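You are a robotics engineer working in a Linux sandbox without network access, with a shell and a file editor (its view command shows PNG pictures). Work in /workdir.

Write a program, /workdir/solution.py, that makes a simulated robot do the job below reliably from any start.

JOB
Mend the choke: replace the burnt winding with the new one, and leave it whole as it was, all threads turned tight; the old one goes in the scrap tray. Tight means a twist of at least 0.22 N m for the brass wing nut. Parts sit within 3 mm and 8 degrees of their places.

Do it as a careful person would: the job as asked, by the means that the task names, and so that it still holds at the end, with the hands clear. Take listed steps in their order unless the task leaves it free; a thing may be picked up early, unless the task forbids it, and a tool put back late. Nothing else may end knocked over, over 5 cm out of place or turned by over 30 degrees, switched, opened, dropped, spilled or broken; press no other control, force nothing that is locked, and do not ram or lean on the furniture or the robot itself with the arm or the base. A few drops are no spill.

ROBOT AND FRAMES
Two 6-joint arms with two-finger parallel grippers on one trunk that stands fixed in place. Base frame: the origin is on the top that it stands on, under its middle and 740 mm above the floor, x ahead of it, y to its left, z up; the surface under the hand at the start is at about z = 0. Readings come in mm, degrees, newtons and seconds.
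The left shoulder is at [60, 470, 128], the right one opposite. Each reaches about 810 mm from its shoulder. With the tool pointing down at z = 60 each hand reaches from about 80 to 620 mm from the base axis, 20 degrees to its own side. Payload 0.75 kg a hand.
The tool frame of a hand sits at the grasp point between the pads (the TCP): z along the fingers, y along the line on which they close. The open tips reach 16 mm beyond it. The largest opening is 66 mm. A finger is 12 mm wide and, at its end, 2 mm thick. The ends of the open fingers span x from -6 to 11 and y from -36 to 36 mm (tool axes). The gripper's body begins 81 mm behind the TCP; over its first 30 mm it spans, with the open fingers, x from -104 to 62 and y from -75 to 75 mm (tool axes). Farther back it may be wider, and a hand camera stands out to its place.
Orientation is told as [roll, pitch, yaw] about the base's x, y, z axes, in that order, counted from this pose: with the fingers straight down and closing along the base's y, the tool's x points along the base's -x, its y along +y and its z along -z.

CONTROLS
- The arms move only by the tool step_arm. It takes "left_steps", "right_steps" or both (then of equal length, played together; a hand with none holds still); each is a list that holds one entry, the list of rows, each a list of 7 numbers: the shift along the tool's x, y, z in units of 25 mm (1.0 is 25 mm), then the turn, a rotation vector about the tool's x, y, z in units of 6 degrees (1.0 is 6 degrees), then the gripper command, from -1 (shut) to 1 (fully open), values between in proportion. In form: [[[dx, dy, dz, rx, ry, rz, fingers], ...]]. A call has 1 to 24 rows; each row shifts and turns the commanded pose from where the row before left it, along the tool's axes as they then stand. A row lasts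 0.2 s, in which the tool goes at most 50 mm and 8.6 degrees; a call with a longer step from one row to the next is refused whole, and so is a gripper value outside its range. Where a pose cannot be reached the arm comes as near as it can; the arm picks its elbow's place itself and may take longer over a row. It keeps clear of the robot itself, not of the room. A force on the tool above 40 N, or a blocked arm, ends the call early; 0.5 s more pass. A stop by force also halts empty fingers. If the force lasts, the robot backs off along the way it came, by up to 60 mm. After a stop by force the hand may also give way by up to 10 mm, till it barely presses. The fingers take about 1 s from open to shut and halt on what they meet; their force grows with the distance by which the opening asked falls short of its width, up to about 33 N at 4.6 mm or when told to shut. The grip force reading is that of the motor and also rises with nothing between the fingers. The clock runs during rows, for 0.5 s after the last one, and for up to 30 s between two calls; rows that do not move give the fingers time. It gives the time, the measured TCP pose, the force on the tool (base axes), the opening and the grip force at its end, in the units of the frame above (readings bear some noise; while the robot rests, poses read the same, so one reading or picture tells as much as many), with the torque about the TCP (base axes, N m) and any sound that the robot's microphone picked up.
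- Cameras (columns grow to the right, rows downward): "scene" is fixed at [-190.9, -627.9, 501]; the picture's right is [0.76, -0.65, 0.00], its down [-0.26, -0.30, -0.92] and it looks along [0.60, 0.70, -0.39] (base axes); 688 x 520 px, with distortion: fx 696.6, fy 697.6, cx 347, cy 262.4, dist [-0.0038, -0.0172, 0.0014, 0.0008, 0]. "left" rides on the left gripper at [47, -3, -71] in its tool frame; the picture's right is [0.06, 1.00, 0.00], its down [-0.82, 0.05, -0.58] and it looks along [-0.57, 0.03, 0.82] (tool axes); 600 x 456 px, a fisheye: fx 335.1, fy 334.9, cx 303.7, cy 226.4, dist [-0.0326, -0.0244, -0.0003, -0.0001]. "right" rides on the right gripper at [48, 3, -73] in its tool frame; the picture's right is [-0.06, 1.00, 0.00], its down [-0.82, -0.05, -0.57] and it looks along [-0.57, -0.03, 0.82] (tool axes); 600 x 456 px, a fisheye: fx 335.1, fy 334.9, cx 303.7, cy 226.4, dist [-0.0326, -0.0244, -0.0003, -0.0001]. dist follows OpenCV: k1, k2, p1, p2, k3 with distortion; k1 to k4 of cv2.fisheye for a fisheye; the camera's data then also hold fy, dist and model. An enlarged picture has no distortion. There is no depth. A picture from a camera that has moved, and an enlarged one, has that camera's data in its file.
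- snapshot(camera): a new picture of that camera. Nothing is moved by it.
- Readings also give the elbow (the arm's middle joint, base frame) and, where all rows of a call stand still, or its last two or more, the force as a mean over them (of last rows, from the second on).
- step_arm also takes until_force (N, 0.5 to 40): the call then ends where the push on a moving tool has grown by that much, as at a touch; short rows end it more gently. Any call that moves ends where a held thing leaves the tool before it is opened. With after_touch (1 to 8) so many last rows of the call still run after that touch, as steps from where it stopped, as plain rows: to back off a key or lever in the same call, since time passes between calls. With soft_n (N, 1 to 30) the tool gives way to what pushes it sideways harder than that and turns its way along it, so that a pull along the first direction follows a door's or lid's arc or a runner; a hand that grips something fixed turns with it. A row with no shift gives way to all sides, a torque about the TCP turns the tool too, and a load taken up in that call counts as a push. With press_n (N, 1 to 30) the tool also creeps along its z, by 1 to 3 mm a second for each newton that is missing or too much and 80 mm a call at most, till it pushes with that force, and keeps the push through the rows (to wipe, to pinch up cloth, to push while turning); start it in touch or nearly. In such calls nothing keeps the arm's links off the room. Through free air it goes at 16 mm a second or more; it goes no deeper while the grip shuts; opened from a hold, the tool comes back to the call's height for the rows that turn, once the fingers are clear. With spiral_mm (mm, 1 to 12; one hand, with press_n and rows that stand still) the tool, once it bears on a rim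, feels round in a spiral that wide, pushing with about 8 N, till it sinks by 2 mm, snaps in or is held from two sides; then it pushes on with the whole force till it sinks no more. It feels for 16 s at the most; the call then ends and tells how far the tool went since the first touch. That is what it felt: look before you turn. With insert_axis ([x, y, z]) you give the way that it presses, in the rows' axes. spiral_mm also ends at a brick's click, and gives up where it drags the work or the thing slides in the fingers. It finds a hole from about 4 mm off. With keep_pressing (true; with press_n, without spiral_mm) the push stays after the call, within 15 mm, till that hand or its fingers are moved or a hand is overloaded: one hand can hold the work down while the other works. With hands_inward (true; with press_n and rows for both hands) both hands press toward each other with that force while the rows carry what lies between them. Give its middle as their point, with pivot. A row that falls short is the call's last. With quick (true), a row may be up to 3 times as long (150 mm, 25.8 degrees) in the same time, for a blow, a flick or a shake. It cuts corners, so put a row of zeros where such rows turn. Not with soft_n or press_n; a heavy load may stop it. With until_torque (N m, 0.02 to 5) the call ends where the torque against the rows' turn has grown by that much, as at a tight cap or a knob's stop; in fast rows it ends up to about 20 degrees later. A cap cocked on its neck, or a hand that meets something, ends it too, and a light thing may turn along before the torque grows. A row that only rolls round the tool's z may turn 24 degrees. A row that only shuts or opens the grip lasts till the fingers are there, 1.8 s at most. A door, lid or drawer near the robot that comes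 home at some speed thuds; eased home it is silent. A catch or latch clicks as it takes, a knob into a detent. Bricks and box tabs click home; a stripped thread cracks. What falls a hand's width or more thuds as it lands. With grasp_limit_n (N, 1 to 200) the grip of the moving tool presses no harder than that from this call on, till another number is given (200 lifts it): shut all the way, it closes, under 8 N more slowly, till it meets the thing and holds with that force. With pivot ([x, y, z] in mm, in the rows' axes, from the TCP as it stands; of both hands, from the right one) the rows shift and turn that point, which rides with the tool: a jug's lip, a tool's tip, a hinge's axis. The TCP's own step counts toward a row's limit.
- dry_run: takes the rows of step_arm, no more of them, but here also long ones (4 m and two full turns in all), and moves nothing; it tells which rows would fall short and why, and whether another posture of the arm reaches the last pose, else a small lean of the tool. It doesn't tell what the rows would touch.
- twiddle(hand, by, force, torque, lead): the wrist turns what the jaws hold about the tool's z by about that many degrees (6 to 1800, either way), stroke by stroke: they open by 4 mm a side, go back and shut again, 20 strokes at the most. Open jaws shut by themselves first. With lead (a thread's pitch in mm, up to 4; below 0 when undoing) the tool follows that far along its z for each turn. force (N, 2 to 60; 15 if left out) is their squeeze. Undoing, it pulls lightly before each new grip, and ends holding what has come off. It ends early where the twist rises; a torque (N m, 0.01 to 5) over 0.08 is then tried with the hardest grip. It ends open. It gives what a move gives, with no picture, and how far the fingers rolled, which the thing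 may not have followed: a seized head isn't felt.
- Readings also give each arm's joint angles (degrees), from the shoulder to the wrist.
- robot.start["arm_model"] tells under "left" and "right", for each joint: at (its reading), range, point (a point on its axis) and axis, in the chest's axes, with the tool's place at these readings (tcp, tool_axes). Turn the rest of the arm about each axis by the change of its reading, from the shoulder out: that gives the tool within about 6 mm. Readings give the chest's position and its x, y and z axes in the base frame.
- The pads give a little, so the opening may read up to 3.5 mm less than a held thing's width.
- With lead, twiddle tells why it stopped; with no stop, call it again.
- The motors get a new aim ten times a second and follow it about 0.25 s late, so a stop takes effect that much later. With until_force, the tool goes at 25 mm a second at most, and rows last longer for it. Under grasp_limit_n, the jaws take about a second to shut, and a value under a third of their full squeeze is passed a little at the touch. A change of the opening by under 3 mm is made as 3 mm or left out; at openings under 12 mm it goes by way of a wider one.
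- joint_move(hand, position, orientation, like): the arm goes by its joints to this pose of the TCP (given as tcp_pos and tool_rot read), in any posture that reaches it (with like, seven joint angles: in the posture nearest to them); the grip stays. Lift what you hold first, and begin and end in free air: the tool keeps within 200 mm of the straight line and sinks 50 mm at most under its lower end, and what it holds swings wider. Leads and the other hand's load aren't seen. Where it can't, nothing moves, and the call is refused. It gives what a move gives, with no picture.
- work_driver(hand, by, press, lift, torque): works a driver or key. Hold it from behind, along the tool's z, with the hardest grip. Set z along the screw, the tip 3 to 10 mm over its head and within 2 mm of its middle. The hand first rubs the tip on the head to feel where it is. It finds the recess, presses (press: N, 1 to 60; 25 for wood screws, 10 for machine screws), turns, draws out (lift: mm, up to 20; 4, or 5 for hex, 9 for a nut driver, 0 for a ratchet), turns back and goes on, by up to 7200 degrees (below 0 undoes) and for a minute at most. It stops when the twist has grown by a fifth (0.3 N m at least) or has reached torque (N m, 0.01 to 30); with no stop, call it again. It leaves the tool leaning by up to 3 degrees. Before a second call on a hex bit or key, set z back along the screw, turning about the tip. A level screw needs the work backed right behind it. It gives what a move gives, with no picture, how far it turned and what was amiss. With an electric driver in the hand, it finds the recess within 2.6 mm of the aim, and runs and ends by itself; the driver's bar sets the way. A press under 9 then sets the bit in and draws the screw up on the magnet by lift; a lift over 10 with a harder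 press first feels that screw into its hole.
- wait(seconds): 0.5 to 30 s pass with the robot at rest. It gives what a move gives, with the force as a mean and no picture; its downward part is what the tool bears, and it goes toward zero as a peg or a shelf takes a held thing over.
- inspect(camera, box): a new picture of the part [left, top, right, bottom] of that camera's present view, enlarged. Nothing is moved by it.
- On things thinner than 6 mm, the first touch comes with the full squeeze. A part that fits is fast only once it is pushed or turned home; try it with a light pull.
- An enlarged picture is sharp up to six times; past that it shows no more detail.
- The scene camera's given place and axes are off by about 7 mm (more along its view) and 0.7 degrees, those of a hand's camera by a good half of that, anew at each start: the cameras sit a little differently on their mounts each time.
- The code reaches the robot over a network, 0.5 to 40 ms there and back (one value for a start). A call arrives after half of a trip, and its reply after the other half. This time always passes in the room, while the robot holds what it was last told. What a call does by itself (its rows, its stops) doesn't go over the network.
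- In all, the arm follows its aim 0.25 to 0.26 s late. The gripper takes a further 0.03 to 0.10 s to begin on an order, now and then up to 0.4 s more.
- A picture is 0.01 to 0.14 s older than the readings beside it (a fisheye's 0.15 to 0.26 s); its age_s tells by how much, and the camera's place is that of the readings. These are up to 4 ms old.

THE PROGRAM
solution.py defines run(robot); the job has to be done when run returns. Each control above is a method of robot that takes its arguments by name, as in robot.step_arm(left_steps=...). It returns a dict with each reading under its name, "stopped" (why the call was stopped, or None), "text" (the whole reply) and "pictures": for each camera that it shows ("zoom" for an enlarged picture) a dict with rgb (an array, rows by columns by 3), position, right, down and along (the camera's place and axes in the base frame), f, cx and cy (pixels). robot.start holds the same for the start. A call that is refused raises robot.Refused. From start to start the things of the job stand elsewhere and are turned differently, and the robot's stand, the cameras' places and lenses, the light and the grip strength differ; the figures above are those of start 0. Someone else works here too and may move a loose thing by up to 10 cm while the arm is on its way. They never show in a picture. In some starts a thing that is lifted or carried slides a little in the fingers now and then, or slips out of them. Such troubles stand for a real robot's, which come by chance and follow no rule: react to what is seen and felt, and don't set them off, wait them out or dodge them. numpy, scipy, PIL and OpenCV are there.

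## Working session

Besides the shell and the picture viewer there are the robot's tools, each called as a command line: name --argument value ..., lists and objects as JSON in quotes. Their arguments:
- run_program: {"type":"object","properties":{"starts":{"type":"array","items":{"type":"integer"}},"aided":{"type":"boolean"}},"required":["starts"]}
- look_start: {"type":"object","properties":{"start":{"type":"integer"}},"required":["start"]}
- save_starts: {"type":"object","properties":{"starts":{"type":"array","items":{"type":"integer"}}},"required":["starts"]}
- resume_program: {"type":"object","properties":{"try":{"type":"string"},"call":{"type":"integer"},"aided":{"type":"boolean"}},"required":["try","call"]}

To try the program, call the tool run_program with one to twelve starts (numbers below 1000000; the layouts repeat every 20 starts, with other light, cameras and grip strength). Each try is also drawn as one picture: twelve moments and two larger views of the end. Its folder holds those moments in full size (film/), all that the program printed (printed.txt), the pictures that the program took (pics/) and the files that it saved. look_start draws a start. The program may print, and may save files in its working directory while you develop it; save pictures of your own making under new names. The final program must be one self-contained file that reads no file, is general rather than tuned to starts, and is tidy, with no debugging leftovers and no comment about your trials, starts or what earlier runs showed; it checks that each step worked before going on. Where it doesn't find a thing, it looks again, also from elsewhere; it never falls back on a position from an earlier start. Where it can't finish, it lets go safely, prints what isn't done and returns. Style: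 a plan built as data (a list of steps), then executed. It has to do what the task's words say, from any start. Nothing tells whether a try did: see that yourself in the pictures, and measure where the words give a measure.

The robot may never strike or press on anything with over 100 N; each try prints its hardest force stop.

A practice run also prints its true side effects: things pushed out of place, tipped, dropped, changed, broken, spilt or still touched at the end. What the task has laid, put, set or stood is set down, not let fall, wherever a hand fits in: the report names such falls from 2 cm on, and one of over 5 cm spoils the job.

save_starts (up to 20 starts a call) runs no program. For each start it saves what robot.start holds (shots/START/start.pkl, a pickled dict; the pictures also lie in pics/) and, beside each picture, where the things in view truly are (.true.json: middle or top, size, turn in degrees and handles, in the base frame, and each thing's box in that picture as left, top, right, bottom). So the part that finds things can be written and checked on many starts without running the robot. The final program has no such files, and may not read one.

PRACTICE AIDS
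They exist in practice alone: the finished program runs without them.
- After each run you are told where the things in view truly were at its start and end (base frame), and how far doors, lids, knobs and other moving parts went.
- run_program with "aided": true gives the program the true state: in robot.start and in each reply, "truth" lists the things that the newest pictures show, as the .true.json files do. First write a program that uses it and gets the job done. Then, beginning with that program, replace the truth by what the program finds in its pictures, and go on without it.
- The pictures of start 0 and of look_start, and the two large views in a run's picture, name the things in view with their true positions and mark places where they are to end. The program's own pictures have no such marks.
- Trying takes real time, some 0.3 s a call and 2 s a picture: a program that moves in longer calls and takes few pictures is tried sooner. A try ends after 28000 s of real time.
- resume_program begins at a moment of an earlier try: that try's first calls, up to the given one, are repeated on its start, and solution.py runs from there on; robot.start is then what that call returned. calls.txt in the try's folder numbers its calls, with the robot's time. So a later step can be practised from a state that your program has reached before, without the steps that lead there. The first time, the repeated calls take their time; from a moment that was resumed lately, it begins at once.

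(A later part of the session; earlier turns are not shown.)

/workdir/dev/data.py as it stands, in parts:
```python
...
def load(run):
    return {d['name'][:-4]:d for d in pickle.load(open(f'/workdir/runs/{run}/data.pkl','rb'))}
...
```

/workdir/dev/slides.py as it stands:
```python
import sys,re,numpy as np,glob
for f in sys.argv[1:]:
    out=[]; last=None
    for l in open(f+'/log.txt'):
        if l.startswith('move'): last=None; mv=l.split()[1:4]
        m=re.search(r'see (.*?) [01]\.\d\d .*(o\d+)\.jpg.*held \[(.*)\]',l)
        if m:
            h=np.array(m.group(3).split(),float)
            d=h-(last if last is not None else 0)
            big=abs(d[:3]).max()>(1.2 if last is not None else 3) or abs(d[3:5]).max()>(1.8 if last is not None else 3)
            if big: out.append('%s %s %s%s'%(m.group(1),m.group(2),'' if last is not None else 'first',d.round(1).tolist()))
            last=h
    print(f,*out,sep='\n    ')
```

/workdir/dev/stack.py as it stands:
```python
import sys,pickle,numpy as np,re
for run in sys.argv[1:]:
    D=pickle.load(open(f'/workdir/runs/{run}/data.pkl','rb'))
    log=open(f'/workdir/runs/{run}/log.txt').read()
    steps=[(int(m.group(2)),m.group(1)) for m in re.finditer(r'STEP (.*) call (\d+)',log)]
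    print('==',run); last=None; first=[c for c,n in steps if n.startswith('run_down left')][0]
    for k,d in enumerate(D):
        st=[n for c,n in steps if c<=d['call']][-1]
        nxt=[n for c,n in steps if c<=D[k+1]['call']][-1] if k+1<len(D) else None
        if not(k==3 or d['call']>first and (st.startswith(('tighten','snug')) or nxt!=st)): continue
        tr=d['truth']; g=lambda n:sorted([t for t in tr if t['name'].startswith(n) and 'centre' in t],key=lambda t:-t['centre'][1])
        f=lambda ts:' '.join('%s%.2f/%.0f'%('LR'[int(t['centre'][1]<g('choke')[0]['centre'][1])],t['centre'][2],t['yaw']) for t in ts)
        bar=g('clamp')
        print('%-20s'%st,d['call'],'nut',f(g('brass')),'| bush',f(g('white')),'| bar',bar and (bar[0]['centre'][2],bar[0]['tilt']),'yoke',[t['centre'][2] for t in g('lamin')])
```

```bash
cd /workdir && sed -n 320,380p runs/020_start52/log.txt | cut -c1-260; python3 dev/stack.py 020_start47 020_start48 020_start49 2>&1 | cut -c1-200 | tail -60
```

```text
  see bar 0.87 208.80 [-0.21 -0.01  0.34 -0.01 -0.12  0.  ] o053.jpg err [-1.7  1.9 -1.7] ttilt 1 at [ 204.9 -269.8   46.8] yaw -92.0 tilt 0.4 held [-0.72 -0.05  1.5  -0.06 -0.36  0.08]
   drive r t=504 mv [  0.2  -0.3 -37.7] miss [-0.66 -0.45 -2.01 -0.14  0.28 -0.12] dq [-0.05  0.34  0.11  0.17 -0.16 -0.05] bias [-0.01  0.33  0.02  0.19  0.13  0.  ] band [0.15 0.93 0.38 0.1  0.19 0.15] F [0.0, 0.1, -5.8] 
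   drive r t=505 mv [ 0.7  0.4 -8.9] miss [-0.15  1.02  0.36  0.16 -0.02 -0.11] dq [ 0.1  -0.03 -0.06  0.13 -0.05  0.11] bias [-0.01  0.33  0.02  0.19  0.13  0.  ] band [0.15 0.93 0.38 0.1  0.19 0.15] F [-0.6, 1.4, -0.3] 
  lowered -1.00 [-0.13  1.08 -1.65  0.17 -0.02 -0.11]
   drive r t=509 mv [-0.2 -0.2 16.7] miss [-0.83  0.65 -0.8   0.18  0.01  0.01] dq [ 0.13  0.03  0.17  0.17 -0.33  0.01] bias [-0.04  0.34 -0.06  0.15  0.24  0.02] band [0.15 0.93 0.39 0.1  0.2  0.15] F [1.2, 1.1, 0.6] 
  locate 0.69 10.30 [-0.78  0.03 -1.39 -0.07  0.05  0.13]
  see bar 0.78 212.65 [ 0.44 -0.27  0.66 -0.01 -0.31 -0.06] o054.jpg err [-1.6  1.6 -1.5] ttilt 0 at [ 204.9 -269.2   -1. ] yaw -91.8 tilt 0.2
STEP park yoke call 331 t 509.2
move yoke right [ 460. -120.    0.] -91.68
   drive r t=516 mv [141.8 233.4  89.2] miss [ 0.49 -0.56  5.52  0.34 -0.11 -0.01] dq [-0.12 -0.37 -0.38  0.11  0.42 -0.09] bias [-0.03  0.55  0.01  0.13  0.13  0.03] band [0.15 0.95 0.38 0.1  0.19 0.15] F [4.7, 7.1, 2.0] 
  locate 0.76 258.83 [-0.36  0.09 -0.4  -0.    0.14 -0.04]
  see yoke 0.85 186.60 [ 0.02 -0.03  0.28  0.14 -0.45 -0.01] o055.jpg err [-0.1  0.1  0.3] ttilt 0 at [352.3 -40.1  74.3] yaw -91.7 tilt 0.5
   drive r t=519 mv [ -1.2   0.8 -31.7] miss [ 0.73  0.27  6.37  0.38 -0.3   0.17] dq [-0.04 -0.38 -0.53 -0.02  0.44 -0.2 ] bias [-0.01  0.87  0.16  0.14 -0.03  0.08] band [0.15 0.97 0.39 0.1  0.2  0.15] F [3.4, 3.9, 2.4] 
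   drive r t=520 mv [-0.7 -0.3 -6.4] miss [ 0.59 -0.64  0.15 -0.19  0.01 -0.14] dq [-0.05  0.1  -0.21 -0.1   0.27  0.1 ] bias [ 0.03  0.87  0.17  0.15 -0.12  0.04] band [0.15 0.97 0.39 0.1  0.2  0.15] F [-7.1, -7.6, -3.3] 
  locate 0.72 229.59 [ 0.29  0.06  0.67 -0.1  -0.16 -0.07]
  see yoke 0.87 195.40 [-0.18  0.12 -0.45 -0.02  0.17  0.02] o056.jpg err [ 0.1  0.2 -0.2] ttilt 0 at [352.4 -39.9  73.8] yaw -91.7 tilt 0.3
   drive r t=522 mv [-0.2  0.8  0.1] miss [ 0.74 -0.76 -0.77 -0.22  0.   -0.13] dq [-0.07  0.13 -0.09 -0.13  0.14  0.08] bias [ 0.02  0.82  0.17  0.23 -0.16  0.  ] band [0.15 0.99 0.39 0.1  0.2  0.16] F [-0.4, -2.4, -2.0] 
   drive r t=523 mv [-0.7  0.8  0.8] miss [-0.24 -1.38 -3.57 -0.33  0.23  0.12] dq [-0.06  0.11  0.48 -0.01 -0.19 -0.19] bias [ 0.05  0.74  0.07  0.24 -0.14  0.05] band [0.15 1.04 0.39 0.1  0.2  0.15] F [-3.7, -6.3, -3.8] 
   drive r t=525 mv [0.2 1.4 3.6] miss [-0.08  0.7   2.92  0.16 -0.15  0.18] dq [ 0.06 -0.11 -0.37 -0.03  0.26 -0.11] bias [ 0.04  0.81  0.13  0.24 -0.19  0.07] band [0.15 1.02 0.36 0.1  0.19 0.16] F [-7.0, -11.3, -3.3] 
   drive r t=526 mv [ 0.1 -0.7 -2.9] miss [ 1.65 -0.08 -1.34 -0.03  0.12 -0.29] dq [-0.18  0.36 -0.39  0.08  0.12  0.11] bias [ 0.09  0.73  0.19  0.24 -0.18  0.05] band [0.14 0.98 0.37 0.1  0.19 0.15] F [-4.2, -7.1, -3.6] 
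   drive r t=527 mv [-1.7  0.1  1.3] miss [-0.1   0.39 -2.79 -0.11  0.18 -0.  ] dq [ 0.    0.31 -0.03  0.08 -0.09 -0.  ] bias [ 0.09  0.63  0.18  0.2  -0.16  0.05] band [0.14 1.03 0.36 0.11 0.19 0.15] F [-3.2, -3.9, -3.3] 
   drive r t=529 mv [ 0.1 -0.4  2.8] miss [-0.36 -0.29 -2.5  -0.31  0.2   0.01] dq [ 0.02  0.28 -0.03 -0.02  0.12  0.01] bias [ 0.08  0.57  0.21  0.21 -0.16  0.05] band [0.14 1.04 0.36 0.11 0.19 0.15] F [-4.4, -5.5, -3.9] 
   drive r t=530 mv [0.4 0.3 2.5] miss [ 0.52  0.62 -1.96 -0.01 -0.02 -0.  ] dq [ 0.    0.26 -0.09 -0.02 -0.17  0.  ] bias [ 0.08  0.49  0.22  0.21 -0.13  0.05] band [0.14 1.07 0.36 0.11 0.18 0.15] F [6.9, 8.7, 1.5] 
  shut 23.70
   drive r t=533 mv [ 0.1  0.  13.2] miss [-0.1  -0.9   1.15  0.08 -0.2   0.  ] dq [-0.01 -0.43  0.55 -0.11 -0.3  -0.01] bias [ 0.08  0.49  0.22  0.21 -0.13  0.05] band [0.14 1.07 0.36 0.11 0.18 0.15] F [-1.7, -1.8, -7.7] 
  locate 0.77 115.47 [-0.08 -0.13 -0.33  0.06 -0.02  0.07]
  see yoke 0.90 194.27 [-0.33 -0.07  0.62 -0.07 -0.02 -0.03] o057.jpg err [-0.8  0.7 -0.2] ttilt 0 at [352.5 -40.3  87.8] yaw -91.7 tilt 0.3 held [ 0.39 -0.03 -1.27 -0.03 -0.01 -0.02]
  !! 351 step_arm stopped in row 6 (right hand): the held thing left the tool; the commanded pose is now the measured one | t: 536.1 right joints allow a turn about the tool's z of: [210.0, -140.0] heard: thud stopped in row 6 (right hand): the held thing left
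   drive r t=536 mv [110.3 -75.9 -40.5] miss [-101.77   69.26   95.69    0.39   -0.5     0.59] dq [12.82 -6.02 -7.31 -0.21 12.32 12.61] bias [ 0.08  0.49  0.22  0.21 -0.13  0.05] band [0.14 1.07 0.36 0.11 0.18 0.15] F [1.8, 3.0, 1.3] the right hand was stopped
AGAIN the right hand was stopped
   drive r t=542 mv [-39.4 -47.2  49. ] miss [-2.66 -0.45  7.94  1.07 -0.59 -0.05] dq [ 0.16 -1.29  0.54  0.15 -0.47  0.22] bias [ 0.08  0.71  0.28  0.2  -0.12  0.05] band [0.14 1.06 0.36 0.11 0.18 0.15] F [4.9, 4.7, 2.5] 
  locate 0.75 214.89 [-0.71 -0.07 -1.04 -0.09 -0.18 -0.12]
   drive r t=543 mv [ 9.  -5.6 -9. ] miss [-0.65 -0.13  3.67  0.44 -0.24  0.09] dq [ 0.02 -0.44 -0.    0.08 -0.05 -0.06] bias [ 0.07  0.86  0.35  0.19 -0.11  0.06] band [0.14 1.09 0.36 0.11 0.18 0.15] F [-0.1, -0.2, -1.8] 
  locate 0.75 204.85 [-0.33  0.1  -0.37  0.18  0.07  0.12]
  found yoke [0.36] 234.32 o058.jpg err [-217.7   -0.3   78.8] ttilt 0 at [352.8 -41.2  78.8] yaw -91.4 tilt 4.5
   drive r t=547 mv [-24.   33.2  -3.6] miss [-1.33  0.2   4.86  0.5  -0.34  0.21] dq [ 0.15 -0.5  -0.12 -0.01  0.01 -0.07] bias [ 0.06  1.01  0.39  0.19 -0.11  0.05] band [0.14 1.09 0.35 0.11 0.18 0.15] F [3.1, 6.2, 4.2] 
  locate 0.76 184.01 [-0.28  0.8  -0.61  0.17 -0.27 -0.01]
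    candidate 0.90 34.43 0.93 0.82 [570.84 -47.68  -0.71] -88.52
    candidate 0.90 34.44 0.93 0.82 [570.52 -47.77  -0.41] -88.51
    candidate 0.90 34.41 0.93 0.82 [571.16 -47.61  -1.  ] -88.53
    candidate 0.90 34.44 0.93 0.82 [570.33 -47.82  -0.24] -88.72
  found yoke [0.89] 187.64 o059.jpg err [-1.3 -0.7 -0.3] ttilt 0 at [569.8 -48.1  -0.3] yaw -88.2 tilt 0.2
STEP scrap burnt winding call 361 t 547.0
move burnt winding right [ 402.78 -311.9     4.  ] -91.64
   drive r t=554 mv [  51.6   27.5 -120.6] miss [ 0.34  0.5   2.95  0.04 -0.12  0.25] dq [ 0.03  0.02 -0.61 -0.08  0.49 -0.2 ] bias [ 0.06  1.09  0.43  0.19 -0.23  0.06] band [0.14 1.1  0.35 0.11 0.18 0.15] F [4.4, 5.0, 1.9] 
  locate 0.75 390.07 [ 0.17 -0.48  0.95 -0.48  0.46  0.09]
  see burnt winding 0.71 394.60 [-0.04  0.01 -0.02  0.22  0.18  0.05] o060.jpg err [-0.1 -0.  -0. ] ttilt 0 at [352.3 -40.   26. ] yaw -91.6 tilt 0.3
   drive r t=557 mv [ -0.5  -1.2 -27.2] miss [-0.25 -1.4  -1.13 -0.17  0.22  0.16] dq [-0.09 -0.05  0.31  0.08  0.02 -0.26] bias [ 0.08  1.06  0.34  0.16 -0.24  0.06] band [0.14 1.1  0.35 0.11 0.18 0.15] F [-3.2, -4.3, -2.4] 
   drive r t=558 mv [0.3 1.4 1.1] miss [ 0.1  -0.61  1.39 -0.08  0.13  0.18] dq [-0.07 -0.03 -0.21  0.06  0.39 -0.24] bias [ 0.1   1.14  0.4   0.14 -0.26  0.11] band [0.14 1.1  0.34 0.11 0.18 0.15] F [-5.9, -8.8, -3.6] 
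  locate 0.87 245.33 [ 0.11 -0.07  0.73  0.08 -0.15 -0.13]
  see burnt winding 0.69 360.04 [-0.12  0.06  0.03 -0.1   0.05 -0.  ] o061.jpg err [0.  0.1 0. ] ttilt 0 at [352.4 -39.9  26. ] yaw -91.6 tilt 0.3
   drive r t=560 mv [ 0.2  0.6 -0.6] miss [-0.03 -0.29  1.11 -0.1   0.1  -0.18] dq [-0.02  0.02 -0.24  0.02  0.36  0.16] bias [ 0.09  1.16  0.36  0.15 -0.4   0.09] band [0.14 1.1  0.34 0.11 0.19 0.15] F [-1.0, -1.9, -1.7] 
  shut 45.90
   drive r t=566 mv [ 0.4  0.2 53. ] miss [ 0.45  1.5   1.33  0.3  -0.11 -0.02] dq [ 0.02  0.15 -0.52  0.08  0.06  0.05] bias [ 0.09  1.16  0.36  0.15 -0.4   0.09] band [0.14 1.1  0.34 0.11 0.19 0.15] F [6.9, 10.0, 0.5] 
   drive r t=567 mv [-0.5 -1.5 -1.3] miss [-0.01  0.13 -2.1   0.02  0.07 -0.05] dq [-0.02  0.03  0.35  0.07 -0.35  0.02] bias [ 0.09  1.16  0.36  0.15 -0.4   0.09] band [0.14 1.1  0.34 0.11 0.19 0.15] F [-0.2, 0.3, -4.6] 
  locate 0.80 186.11 [-0.16 -0.18 -0.31  0.16  0.04 -0.06]
  see burnt winding 0.62 386.19 [ 0.12  0.12  0.72  0.01 -0.07  0.08] o062.jpg err [ 0.   0.2 -0.6] ttilt 0 at [352.4 -39.7  76.4] yaw -91.7 tilt 0.3 held [-0.29 -0.09  1.92  0.11 -0.16 -0.1 ]
   drive r t=575 mv [  58.  -269.4  -25.4] miss [ 0.85  1.62  0.45  0.68 -0.19 -0.05] dq [-0.11 -0.05 -0.01  0.59 -0.38 -0.28] bias [ 0.1   1.1   0.3   0.09 -0.35  0.11] band [0.14 1.09 0.34 0.11 0.18 0.15] F [2.2, 1.2, -2.1] 
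  locate 0.72 185.43 [-0.02 -2.08  0.6  -0.07 -0.35 -0.05]
  see burnt winding 0.70 387.79 [ 0.03 -0.   -0.02 -0.05 -0.14  0.04] o063.jpg err [-0.9  1.5 -1. ] ttilt 1 at [ 403.5 -307.8   52. ] yaw -91.7 tilt 0.9 held [-0.35 -0.06  1.91  0.06 -0.3  -0.06]
  see tray 0.82 164.48 [-0.59  0.99 -3.42  0.19  0.27 -0.09] o064.jpg err [-0.6  0.3 -2.4] ttilt 0 at [ 403.8 -311.3   -2.4] yaw -91.7 tilt 0.2
tighten left nut     964 nut L124.00/-135 R124.00/-180 | bush L109.00/-89 R109.00/-90 | bar (100.0, 0) yoke [85.0]
tighten left nut     968 nut L124.00/-135 R124.00/-180 | bush L109.00/-89 R109.00/-90 | bar (100.0, 0) yoke [85.0]
tighten left nut     970 nut L124.00/-135 R124.00/-180 | bush L109.00/-89 R109.00/-90 | bar (100.0, 0) yoke [85.0]
clear                980 nut L124.00/-135 R124.00/-180 | bush L109.00/-89 R109.00/-90 | bar (100.0, 0) yoke [85.0]
== 020_start48
undo left nut        27 nut L124.00/-90 R124.00/-90 | bush L109.00/-90 R109.00/-90 | bar (101.0, 0) yoke [85.0]
run_down left nut    625 nut L126.00/92 R10.00/-94 | bush L110.00/-113 R5.00/-90 | bar (101.0, 0) yoke [85.0]
seat right bush      651 nut L125.00/-88 R10.00/-94 | bush L110.00/-113 R142.00/-90 | bar (101.0, 0) yoke [85.0]
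seat right nut       689 nut L125.00/-88 R141.00/-90 | bush L110.00/-113 R110.00/-66 | bar (101.0, 0) yoke [85.0]
run_down right nut   756 nut L125.00/-88 R127.00/96 | bush L110.00/-113 R110.00/-66 | bar (101.0, 0) yoke [85.0]
snug right nut       764 nut L125.00/-88 R126.00/-83 | bush L110.00/-113 R110.00/-66 | bar (101.0, 0) yoke [85.0]
snug right nut       767 nut L125.00/-88 R126.00/-83 | bush L110.00/-113 R110.00/-66 | bar (101.0, 0) yoke [85.0]
snug right nut       769 nut L125.00/-88 R126.00/-83 | bush L110.00/-113 R110.00/-66 | bar (101.0, 0) yoke [85.0]
snug right nut       777 nut L125.00/-88 R126.00/118 | bush L110.00/-113 R110.00/-66 | bar (101.0, 0) yoke [85.0]
snug right nut       782 nut L125.00/-88 R125.00/-41 | bush L110.00/-113 R110.00/-66 | bar (101.0, 0) yoke [85.0]
snug right nut       794 nut L125.00/-88 R125.00/-41 | bush L110.00/-113 R110.00/-66 | bar (101.0, 0) yoke [85.0]
snug right nut       796 nut L125.00/-88 R125.00/-41 | bush L110.00/-113 R110.00/-66 | bar (101.0, 0) yoke [85.0]
snug right nut       804 nut L125.00/-88 R125.00/159 | bush L110.00/-113 R110.00/-66 | bar (101.0, 0) yoke [85.0]
snug right nut       811 nut L125.00/-88 R124.00/0 | bush L110.00/-113 R110.00/-66 | bar (101.0, 0) yoke [85.0]
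snug right nut       817 nut L125.00/-88 R124.00/-159 | bush L110.00/-113 R109.00/-67 | bar (101.0, 0) yoke [85.0]
snug right nut       830 nut L125.00/-88 R124.00/127 | bush L111.00/-113 R109.00/-66 | bar (101.0, 0) yoke [85.0]
tighten left nut     840 nut L125.00/-88 R124.00/-111 | bush L110.00/-113 R110.00/-66 | bar (101.0, 0) yoke [85.0]
tighten left nut     844 nut L125.00/-88 R124.00/-111 | bush L110.00/-113 R110.00/-66 | bar (101.0, 0) yoke [85.0]
tighten left nut     846 nut L125.00/-88 R124.00/-111 | bush L110.00/-113 R110.00/-66 | bar (101.0, 0) yoke [85.0]
tighten left nut     854 nut L125.00/113 R124.00/-111 | bush L110.00/-113 R110.00/-66 | bar (101.0, 0) yoke [85.0]
tighten right nut    875 nut L124.00/-169 R124.00/-111 | bush L109.00/-113 R110.00/-66 | bar (101.0, 0) yoke [85.0]
tighten right nut    881 nut L124.00/-169 R124.00/-111 | bush L109.00/-113 R110.00/-66 | bar (101.0, 0) yoke [85.0]
tighten right nut    883 nut L124.00/-169 R124.00/-111 | bush L109.00/-113 R110.00/-66 | bar (101.0, 0) yoke [85.0]
tighten left nut     907 nut L124.00/-169 R124.00/171 | bush L109.00/-113 R109.00/-66 | bar (100.0, 0) yoke [85.0]
tighten left nut     911 nut L124.00/-169 R124.00/171 | bush L109.00/-113 R109.00/-66 | bar (100.0, 0) yoke [85.0]
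tighten left nut     913 nut L124.00/-169 R124.00/171 | bush L109.00/-113 R109.00/-66 | bar (100.0, 0) yoke [85.0]
clear                924 nut L124.00/-171 R124.00/171 | bush L109.00/-113 R109.00/-66 | bar (100.0, 0) yoke [85.0]
== 020_start49
undo left nut        27 nut L124.00/-90 R124.00/-90 | bush L109.00/-90 R109.00/-90 | bar (101.0, 0) yoke [85.0]
run_down left nut    619 nut L126.00/-88 R10.00/-90 | bush L110.00/-90 R5.00/-90 | bar (101.0, 0) yoke [85.0]
seat right bush      643 nut L126.00/93 R10.00/-90 | bush L110.00/-90 R141.00/-90 | bar (101.0, 0) yoke [85.0]
seat right nut       670 nut L126.00/93 R147.00/-90 | bush L110.00/-90 R110.00/-90 | bar (101.0, 0) yoke [85.0]
run_down right nut   725 nut L126.00/93 R126.00/97 | bush L110.00/-90 R110.00/-90 | bar (101.0, 0) yoke [85.0]
snug right nut       733 nut L126.00/93 R126.00/-82 | bush L110.00/-90 R110.00/-90 | bar (101.0, 0) yoke [85.0]
snug right nut       737 nut L126.00/93 R126.00/-82 | bush L110.00/-90 R110.00/-90 | bar (101.0, 0) yoke [85.0]
snug right nut       739 nut L126.00/93 R126.00/-82 | bush L110.00/-90 R110.00/-90 | bar (101.0, 0) yoke [85.0]
snug right nut       748 nut L126.00/93 R126.00/119 | bush L110.00/-90 R110.00/-90 | bar (101.0, 0) yoke [85.0]
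snug right nut       753 nut L126.00/93 R125.00/-41 | bush L110.00/-90 R110.00/-90 | bar (101.0, 0) yoke [85.0]
snug right nut       759 nut L126.00/93 R125.00/159 | bush L110.00/-90 R110.00/-90 | bar (101.0, 0) yoke [85.0]
snug right nut       765 nut L126.00/93 R124.00/0 | bush L110.00/-90 R110.00/-90 | bar (101.0, 0) yoke [85.0]
snug right nut       771 nut L126.00/93 R124.00/-155 | bush L111.00/-90 R109.00/-90 | bar (101.0, 1) yoke [85.0]
snug right nut       781 nut L126.00/93 R124.00/176 | bush L111.00/-90 R109.00/-90 | bar (101.0, 1) yoke [85.0]
tighten left nut     789 nut L126.00/93 R124.00/-56 | bush L110.00/-90 R110.00/-90 | bar (101.0, 0) yoke [85.0]
tighten left nut     794 nut L126.00/93 R124.00/-56 | bush L110.00/-90 R110.00/-90 | bar (101.0, 0) yoke [85.0]
tighten left nut     796 nut L126.00/93 R124.00/-56 | bush L110.00/-90 R110.00/-90 | bar (101.0, 0) yoke [85.0]
tighten left nut     802 nut L125.00/-67 R124.00/-56 | bush L110.00/-90 R110.00/-90 | bar (101.0, 0) yoke [85.0]
tighten left nut     812 nut L124.00/-9 R124.00/-56 | bush L110.00/-90 R110.00/-90 | bar (101.0, 0) yoke [85.0]
tighten left nut     818 nut L124.00/-151 R124.00/-56 | bush L109.00/-90 R110.00/-90 | bar (101.0, 0) yoke [85.0]
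tighten right nut    838 nut L124.00/166 R124.00/-56 | bush L109.00/-90 R110.00/-90 | bar (101.0, 0) yoke [85.0]
tighten right nut    842 nut L124.00/166 R124.00/-56 | bush L109.00/-90 R110.00/-90 | bar (101.0, 0) yoke [85.0]
tighten right nut    844 nut L124.00/166 R124.00/-56 | bush L109.00/-90 R110.00/-90 | bar (101.0, 0) yoke [85.0]
tighten left nut     864 nut L124.00/166 R124.00/-119 | bush L109.00/-90 R109.00/-90 | bar (100.0, 0) yoke [85.0]
tighten left nut     868 nut L124.00/166 R124.00/-119 | bush L109.00/-90 R109.00/-90 | bar (100.0, 0) yoke [85.0]
tighten left nut     870 nut L124.00/166 R124.00/-119 | bush L109.00/-90 R109.00/-90 | bar (100.0, 0) yoke [85.0]
clear                881 nut L124.00/165 R124.00/-119 | bush L109.00/-90 R109.00/-90 | bar (100.0, 0) yoke [85.0]
```

```bash
cd /workdir && sed -n 770,800p runs/020_start48/log.txt | cut -c1-260; python3 dev/slides.py runs/020_*
```

```text
   drive r t=1090 mv [-1.1 -0.1  0.6] miss [ 0.32 -0.26  3.15  0.21 -0.19 -0.12] dq [-0.02 -0.1  -0.42 -0.06  0.25  0.06] bias [-0.12  1.08 -0.61  0.08  0.36  0.  ] band [0.15 1.23 0.29 0.1  0.14 0.17] F [0.6, 0.8, 1.6] 
  locate 0.70 507.83 [ 0.45 -0.05  3.03  0.03 -0.06 -0.09]
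  see right nut 0.76 164.90 [-0.12 -0.19  0.11 -0.12  0.13  0.05] o147.jpg err [-0.2  0.1  1.2] ttilt 0 at [365.2 -25.5 117.5] yaw -84.4 tilt 0.2
  locate 0.75 152.97 [-0.06 -0.14  0.1   0.05 -0.04 -0.06]
  see right nut 0.80 48.88 [ 0.01  0.17 -0.8  -0.03  0.02 -0.12] o148.jpg err [0.2 0.  0.4] ttilt 0 at [365.6 -25.5 116.7] yaw -84.5 tilt 0.0
   drive r t=1096 mv [  1.   -0.2 -28.1] miss [ 0.02 -0.65 -6.13 -0.55  0.42 -0.05] dq [-0.06  0.5   0.25  0.06 -0.05  0.  ] bias [-0.12  0.9  -0.67  0.08  0.37  0.  ] band [0.15 1.28 0.29 0.1  0.14 0.17] F [4.6, 6.1, -0.9] 
   drive r t=1097 mv [-0.   0.6  6.1] miss [ 0.41 -0.81  2.1  -0.03 -0.12 -0.09] dq [-0.04 -0.14 -0.14 -0.12  0.24  0.01] bias [-0.1   1.   -0.66  0.11  0.31  0.  ] band [0.15 1.25 0.28 0.1  0.13 0.17] F [-0.8, -0.9, -3.2] 
   drive r t=1098 mv [-0.4  0.8 -2.1] miss [ 0.11 -0.29 -1.38 -0.25  0.26 -0.11] dq [-0.06  0.37 -0.44  0.09  0.42  0.02] bias [-0.08  0.92 -0.64  0.09  0.23  0.01] band [0.15 1.23 0.27 0.1  0.13 0.17] F [-4.6, -7.2, -4.8] 
  shut 12.90
  stroke 160.00 159.64 116.01 12.90 [-0.2  -0.03  0.01] 116.21
  locate 0.69 141.56 [ 0.19 -0.35 -0.47  0.35  0.12  0.04]
  see right nut 0.74 58.08 [ 0.09 -0.13  0.67  0.04  0.15 -0.01] o149.jpg err [0.1 0.2 0.6] ttilt 0 at [365.5 -25.4 116.9] yaw 115.8 tilt 0.2
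  shut 12.90
  stroke 160.00 159.67 95.78 12.90 [-0.24  0.3   0.02] 116.44
  locate 0.70 145.81 [ 0.25 -0.05  0.04  0.11  0.04  0.14]
  see right nut 0.76 59.16 [-0.04  0.11  0.18  0.02 -0.05  0.54] o150.jpg err [0.  0.1 1.3] ttilt 0 at [365.5 -25.4 116.6] yaw -43.3 tilt 0.1
   drive r t=1123 mv [ 0.8  0.1 -0.2] miss [ 0.03 -0.58  2.88  0.26 -0.35 -0.14] dq [ 0.02 -0.61  0.58 -0.15 -0.36  0.18] bias [-0.08  1.06 -0.68  0.12  0.27 -0.03] band [0.15 1.17 0.28 0.1  0.14 0.18] F [4.7, 8.2, 2.7] 
  shut 5.20
AGAIN the fingers missed the right nut
   drive r t=1132 mv [ -90.6 -314.4  100.9] miss [ 0.74 -0.63  4.13  0.48 -0.48 -0.05] dq [-0.28 -0.37 -0.47  0.1   0.15 -0.24] bias [-0.07  1.18 -0.5   0.12  0.23 -0.02] band [0.15 1.16 0.28 0.1  0.14 0.18] F [-1.0, -1.3, 1.6] 
   drive l t=1135 mv [  77.  -219.7  -25.3] miss [-1.48 -0.21 -0.04  0.15 -0.14  0.17] dq [ 0.26 -0.13  0.2  -0.21 -0.03  0.42] bias [ 0.15  0.93  0.24 -0.12 -0.48  0.1 ] band [0.18 1.04 0.27 0.15 0.15 0.16] F [-0.4, -0.1, -1.5] 
  locate 0.73 182.90 [-1.46 -0.59 -0.77  0.04 -0.3   0.  ]
   drive l t=1140 mv [-77.1 219.4  22.6] miss [ 1.55 -0.43  0.71 -0.18 -0.08  0.06] dq [-0.21  0.18 -0.27  0.1  -0.08 -0.15] bias [ 0.17  0.84  0.35 -0.14 -0.44  0.11] band [0.18 1.04 0.27 0.15 0.15 0.16] F [1.4, 1.0, 0.6] 
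   drive r t=1144 mv [ 89.3 315.6 -83. ] miss [-0.92  0.57  0.08  0.08  0.05  0.1 ] dq [ 0.08 -0.08  0.14  0.09 -0.09  0.02] bias [-0.08  1.19 -0.5   0.1   0.24 -0.02] band [0.15 1.16 0.28 0.1  0.14 0.18] F [4.7, 7.6, 2.6] 
  locate 0.70 430.29 [-0.71  0.33  0.22  0.21 -0.23  0.07]
  see right nut 0.76 164.46 [-0.18  0.07  0.29 -0.47 -0.01  0.25] o151.jpg err [-0.   0.2  1.6] ttilt 0 at [365.3 -25.4 116.9] yaw -43.0 tilt 0.5
  locate 0.75 139.10 [ 0.43 -0.28  0.24 -0.3   0.12 -0.08]
  see right nut 0.77 50.00 [ 0.02  0.18 -0.62 -0.09 -0.04 -0.28] o152.jpg err [0.1 0.1 1. ] ttilt 0 at [365.6 -25.4 116.3] yaw -43.3 tilt 0.1
   drive r t=1150 mv [  0.4  -0.5 -24.9] miss [-1.12  0.18 -7.22 -0.52  0.42 -0.07] dq [ 0.08  0.46  0.53  0.08 -0.31  0.18] bias [-0.1   0.8  -0.68  0.07  0.33 -0.07] band [0.15 1.19 0.27 0.1  0.13 0.17] F [8.3, 14.2, 3.8] 
   drive r t=1151 mv [ 1.1 -0.2  7.2] miss [ 0.34  0.93  1.75  0.08 -0.19 -0.08] dq [ 0.06  0.25 -0.79 -0.12  0.39  0.09] bias [-0.13  0.8  -0.49  0.12  0.26 -0.11] band [0.15 1.18 0.26 0.1  0.13 0.18] F [0.8, -1.2, -2.1] 
   drive r t=1152 mv [-0.3 -0.9 -1.7] miss [ 0.14  0.44  2.19  0.3  -0.03 -0.1 ] dq [-0.04 -0.09 -0.26  0.14  0.08  0.07] bias [-0.12  0.88 -0.42  0.06  0.26 -0.14] band [0.15 1.17 0.28 0.1  0.13 0.18] F [-0.3, -2.1, -1.8] 
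runs/020_start47
    right nut o042 [0.3, 0.0, -1.8, -0.2, -0.7, 0.1]
    yoke o058 [0.1, 0.0, 1.7, 0.0, 0.0, 0.0]
runs/020_start48
    right nut o041 [0.4, -0.1, -1.6, 0.5, 0.1, 0.2]
    bar o093 [-0.5, 0.0, -0.1, -0.2, -5.4, 0.0]
runs/020_start49
    right nut o041 [1.2, -0.1, 0.5, 0.4, -0.1, 0.2]
runs/020_start51
    right nut o042 [-0.7, -0.1, 1.4, 0.1, -0.1, -0.4]
runs/020_start52
    right nut o041 [-1.4, -0.1, 2.2, 0.6, -0.9, 0.1]
runs/020_start53
    right nut o041 [0.9, -0.0, 2.6, 0.3, -0.1, -1.0]
runs/020_start54
runs/020_start55
    right nut o041 [1.0, -0.2, 1.3, 0.7, -0.1, 0.6]
runs/020_start56
    right nut o041 [-0.3, -0.1, 3.4, 0.5, -0.0, 0.1]
    right nut o042 first[-0.2, -0.0, 3.5, 0.5, 0.1, 0.0]
runs/020_start57
runs/020_start58
    right nut o045 [1.2, 0.0, -0.6, -0.1, 4.0, -0.4]
    right nut o046 first[1.1, -0.1, -1.0, 0.4, 4.1, -0.2]
runs/020_start59
```

```bash
cd /workdir && tail -32 runs/020_start52/log.txt | cut -c1-220; ls runs/020_start52 | grep -v '^o' ; cat runs/020_start52/printed.txt; python3 - <<'E'
import pickle,numpy as np
C=pickle.load(open('/workdir/runs/020_start52/calls.pkl','rb'))
for i,(k,kw,r) in enumerate(C):
    if i>=346 and r.get('truth'):
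        y=[t for t in r['truth'] if t['name'].startswith('lamin')]
        if y and (i<365 or i%6==0): print(i+1,k,r.get('t'),y[0].get('centre'),y[0].get('yaw'),y[0].get('tilt'))
E
```

```text
   drive r t=663 mv [-0.3 -0.3 -1.4] miss [ 0.69  0.65 -0.78  0.09 -0.1  -0.14] dq [-0.01  0.14 -0.1  -0.03 -0.17  0.12] bias [ 0.05  0.88  0.67  0.13 -0.6   0.03] band [0.14 1.09 0.36 0.11 0.18 0.15] F [8.7, 10.7, 0.9] 
   drive r t=665 mv [-0.7 -0.6  0.8] miss [-0.53 -1.16 -4.53 -0.43  0.26 -0.14] dq [-0.01  0.09  0.7  -0.04 -0.3   0.11] bias [ 0.05  0.77  0.58  0.14 -0.58  0.  ] band [0.14 1.15 0.34 0.11 0.17 0.15] F [-2.1, -2.9, -6.6
   drive r t=666 mv [0.5 1.2 4.5] miss [-0.51 -0.67 -0.91 -0.16  0.09  0.18] dq [ 0.01 -0.07  0.3  -0.02 -0.04 -0.17] bias [ 0.05  0.77  0.54  0.15 -0.6   0.04] band [0.14 1.16 0.35 0.11 0.17 0.15] F [3.3, 4.4, -2.0] 
   drive r t=667 mv [0.5 0.7 0.9] miss [ 0.21 -0.21  1.79  0.07 -0.01 -0.05] dq [-0.04 -0.06 -0.23  0.04  0.23  0.01] bias [ 0.05  0.85  0.56  0.15 -0.64  0.04] band [0.14 1.21 0.35 0.11 0.17 0.15] F [6.3, 8.4, 0.2] 
   drive r t=669 mv [-0.2  0.2 -1.8] miss [-0.05 -1.24 -2.78 -0.4   0.22 -0.06] dq [-0.05  0.14  0.29 -0.05  0.03  0.  ] bias [ 0.1   0.78  0.51  0.18 -0.66  0.04] band [0.14 1.17 0.32 0.11 0.18 0.15] F [-4.2, -5.5, -7.7
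  locate 0.81 186.50 [ 0.36  0.09 -2.14  0.05 -0.01  0.02]
  see new winding 0.70 386.84 [-0.    0.01 -0.02 -0.1  -0.02 -0.02] o076.jpg err [-0.5 -0.5 -0.8] ttilt 1 at [351.7 -41.7  78.2] yaw -91.7 tilt 0.5 held [ 0.21  0.11 -0.31 -0.14 -0.14 -0.01]
  line up [-0.66 -1.65 -0.81 -0.4   0.34 -0.06]
   drive r t=670 mv [0.3 1.3 0.8] miss [ 0.31 -0.3   0.16  0.15 -0.1   0.15] dq [-0.05 -0.21  0.35  0.01 -0.32 -0.21] bias [ 0.13  0.8   0.5   0.18 -0.63  0.04] band [0.14 1.16 0.32 0.11 0.17 0.15] F [2.7, 2.9, -2.5] 
   drive r t=672 mv [-0.3  0.3 -0.2] miss [-0.5  -0.94  1.76 -0.05  0.08  0.17] dq [-0.03 -0.21  0.04  0.04  0.27 -0.19] bias [ 0.13  0.91  0.48  0.17 -0.69  0.09] band [0.14 1.21 0.32 0.11 0.16 0.16] F [-6.6, -9.9, -7.3
   drive r t=673 mv [ 0.5  0.9 -1.8] miss [ 0.41  0.31  2.17  0.22 -0.12 -0.19] dq [-0.03 -0.1  -0.24  0.03  0.08  0.17] bias [ 0.13  0.97  0.51  0.15 -0.69  0.06] band [0.14 1.23 0.31 0.11 0.16 0.15] F [-2.7, -4.3, -4.8
   drive r t=674 mv [-0.4 -0.3 -2.2] miss [-0.3  -0.51 -2.38 -0.05  0.11  0.16] dq [-0.03 -0.08  0.61  0.06 -0.41 -0.2 ] bias [ 0.13  0.94  0.47  0.15 -0.66  0.09] band [0.14 1.21 0.3  0.11 0.15 0.14] F [4.2, 6.4, -1.4] 
   drive r t=676 mv [0.3 0.5 2.4] miss [-0.32 -0.1  -0.31 -0.11 -0.03 -0.14] dq [ 0.06 -0.02  0.09 -0.09 -0.01  0.2 ] bias [ 0.13  0.93  0.45  0.17 -0.67  0.06] band [0.14 1.21 0.3  0.11 0.15 0.14] F [-3.0, -3.2, -4.2] 
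  locate 0.79 186.60 [-0.63  0.09 -0.49 -0.02  0.05  0.03]
  see new winding 0.70 386.33 [ 0.   -0.01 -0.01  0.17 -0.03  0.01] o077.jpg err [ 0.3 -0.2  0.2] ttilt 0 at [352.7 -40.3  79.2] yaw -91.9 tilt 0.2 held [ 0.2  -0.01 -0.31  0.03 -0.17 -0.  ]
  line up [ 0.41 -0.24  0.16 -0.08 -0.23 -0.17]
  locate 0.79 187.56 [ 0.24 -0.28 -0.16 -0.02  0.03 -0.03]
  see new winding 0.70 386.32 [-0.    0.    0.01 -0.05 -0.    0.  ] o078.jpg err [0.1 0.1 0.3] ttilt 0 at [352.5 -40.   79.3] yaw -91.8 tilt 0.2 held [ 0.19  0.02 -0.31 -0.02 -0.17  0.  ]
  line up [ 0.18  0.03  0.31 -0.07 -0.2  -0.16]
   drive r t=679 mv [ -0.1  -0.1 -13.3] miss [-0.16 -0.01  2.05  0.1  -0.05 -0.2 ] dq [ 0.01 -0.16 -0.11  0.02  0.15  0.21] bias [ 0.13  0.93  0.45  0.17 -0.67  0.06] band [0.14 1.21 0.3  0.11 0.15 0.14] F [-7.1, -9.9, -
  lowered 67.00 [-0.13  0.08 42.04  0.1  -0.06 -0.2 ]
   drive r t=681 mv [ 0.1  0.  -3.6] miss [ 0.54  0.54  1.5   0.18 -0.18  0.06] dq [ 0.   -0.04 -0.22 -0.05  0.01 -0.05] bias [ 0.13  0.93  0.45  0.17 -0.67  0.06] band [0.14 1.21 0.3  0.11 0.15 0.14] F [7.0, 7.8, 0.3] 
  lowered 67.00 [ 0.7   0.66 39.96  0.17 -0.19  0.06]
   drive r t=684 mv [ -0.9  -0.7 -40.9] miss [ 0.32  0.33  1.21  0.19 -0.14  0.05] dq [-0.01 -0.14  0.02 -0.   -0.12 -0.06] bias [ 0.13  0.93  0.45  0.17 -0.67  0.06] band [0.14 1.21 0.3  0.11 0.15 0.14] F [3.9, 5.2, 0.3
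  lowered 26.00 [ 0.44  0.48  0.2   0.19 -0.14  0.05]
   drive r t=688 mv [ 0.2  0.1 25.5] miss [-0.92  0.36  0.02  0.05 -0.01 -0.02] dq [ 0.1  -0.12  0.21  0.02 -0.14  0.11] bias [ 0.13  0.95  0.42  0.17 -0.64  0.07] band [0.14 1.21 0.3  0.11 0.15 0.14] F [-5.2, -9.6, -3.8
  locate 0.77 326.00 [ 0.31  0.18  0.62  0.01 -0.03 -0.  ]
  see new winding 0.73 395.03 [ 0.41 -0.48 -0.05  0.02 -0.3   0.04] o079.jpg err [-0.1  0.2  0.2] ttilt 0 at [352.3 -39.8  26.2] yaw -91.6 tilt 0.2
STEP seat yoke call 461 t 688.5
STEP clear call 461 t 688.5
   drive r t=722 mv [ -82.8 -293.9  140.2] miss [ 1.02  1.46  1.66  0.43 -0.55  0.15] dq [ 0.09 -0.13 -0.19  0.08 -0.37 -0.07] bias [ 0.12  1.01  0.46  0.15 -0.56  0.06] band [0.14 1.21 0.3  0.11 0.15 0.14] F [1.7, 0.7, 
END call 464 t 722.7
calls.pkl
calls.txt
data.pkl
film
film.png
log.txt
pics
printed.txt
solution.py
Stopped: no hand can take the yoke to its place.  Not done: seat yoke, seat bar, seat left bush, seat left nut, run_down left nut, seat right bush, seat right nut, run_down right nut, snug right nut, tighten left nut, tighten right nut, tighten left nut, clear
347 step_arm 531.1 [371.0, -30.0, 85.0] -90.0 0
348 step_arm 533.4 [371.0, -31.0, 99.0] -90.0 0
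349 snapshot None [371.0, -31.0, 99.0] -90.0 0
350 inspect None [371.0, -31.0, 99.0] -90.0 0
351 step_arm 536.1 [589.0, -31.0, 11.0] -87.0 0
352 step_arm 537.1 [589.0, -31.0, 11.0] -87.0 0
353 step_arm 538.6 [589.0, -31.0, 11.0] -87.0 0
354 step_arm 541.5 [589.0, -31.0, 11.0] -87.0 0
355 snapshot None [589.0, -31.0, 11.0] -87.0 0
356 step_arm 543.3 [589.0, -31.0, 11.0] -87.0 0
357 snapshot None [589.0, -31.0, 11.0] -87.0 0
358 inspect None [589.0, -31.0, 11.0] -87.0 0
359 step_arm 547.0 [589.0, -31.0, 11.0] -87.0 0
360 snapshot None [589.0, -31.0, 11.0] -87.0 0
361 inspect None [589.0, -31.0, 11.0] -87.0 0
362 step_arm 549.9 [589.0, -31.0, 11.0] -87.0 0
363 step_arm 554.1 [589.0, -31.0, 11.0] -87.0 0
364 snapshot None [589.0, -31.0, 11.0] -87.0 0
365 inspect None [589.0, -31.0, 11.0] -87.0 0
367 step_arm 558.3 [589.0, -31.0, 11.0] -87.0 0
373 step_arm 566.9 [589.0, -31.0, 11.0] -87.0 0
379 inspect None [589.0, -31.0, 11.0] -87.0 0
385 snapshot None [589.0, -31.0, 11.0] -87.0 0
391 inspect None [589.0, -31.0, 11.0] -87.0 0
397 step_arm 604.2 [589.0, -31.0, 11.0] -87.0 0
403 step_arm 610.0 [589.0, -31.0, 11.0] -87.0 0
409 inspect None [589.0, -31.0, 11.0] -87.0 0
415 step_arm 629.9 [589.0, -31.0, 11.0] -87.0 0
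421 inspect None [589.0, -31.0, 11.0] -87.0 0
427 step_arm 650.2 [589.0, -31.0, 11.0] -87.0 0
433 inspect None [589.0, -31.0, 11.0] -87.0 0
439 step_arm 664.6 [589.0, -31.0, 11.0] -87.0 0
445 step_arm 670.4 [589.0, -31.0, 11.0] -87.0 0
451 inspect None [589.0, -31.0, 11.0] -87.0 0
457 step_arm 685.0 [589.0, -31.0, 11.0] -87.0 0
463 step_arm 721.8 [589.0, -31.0, 11.0] -87.0 0
```

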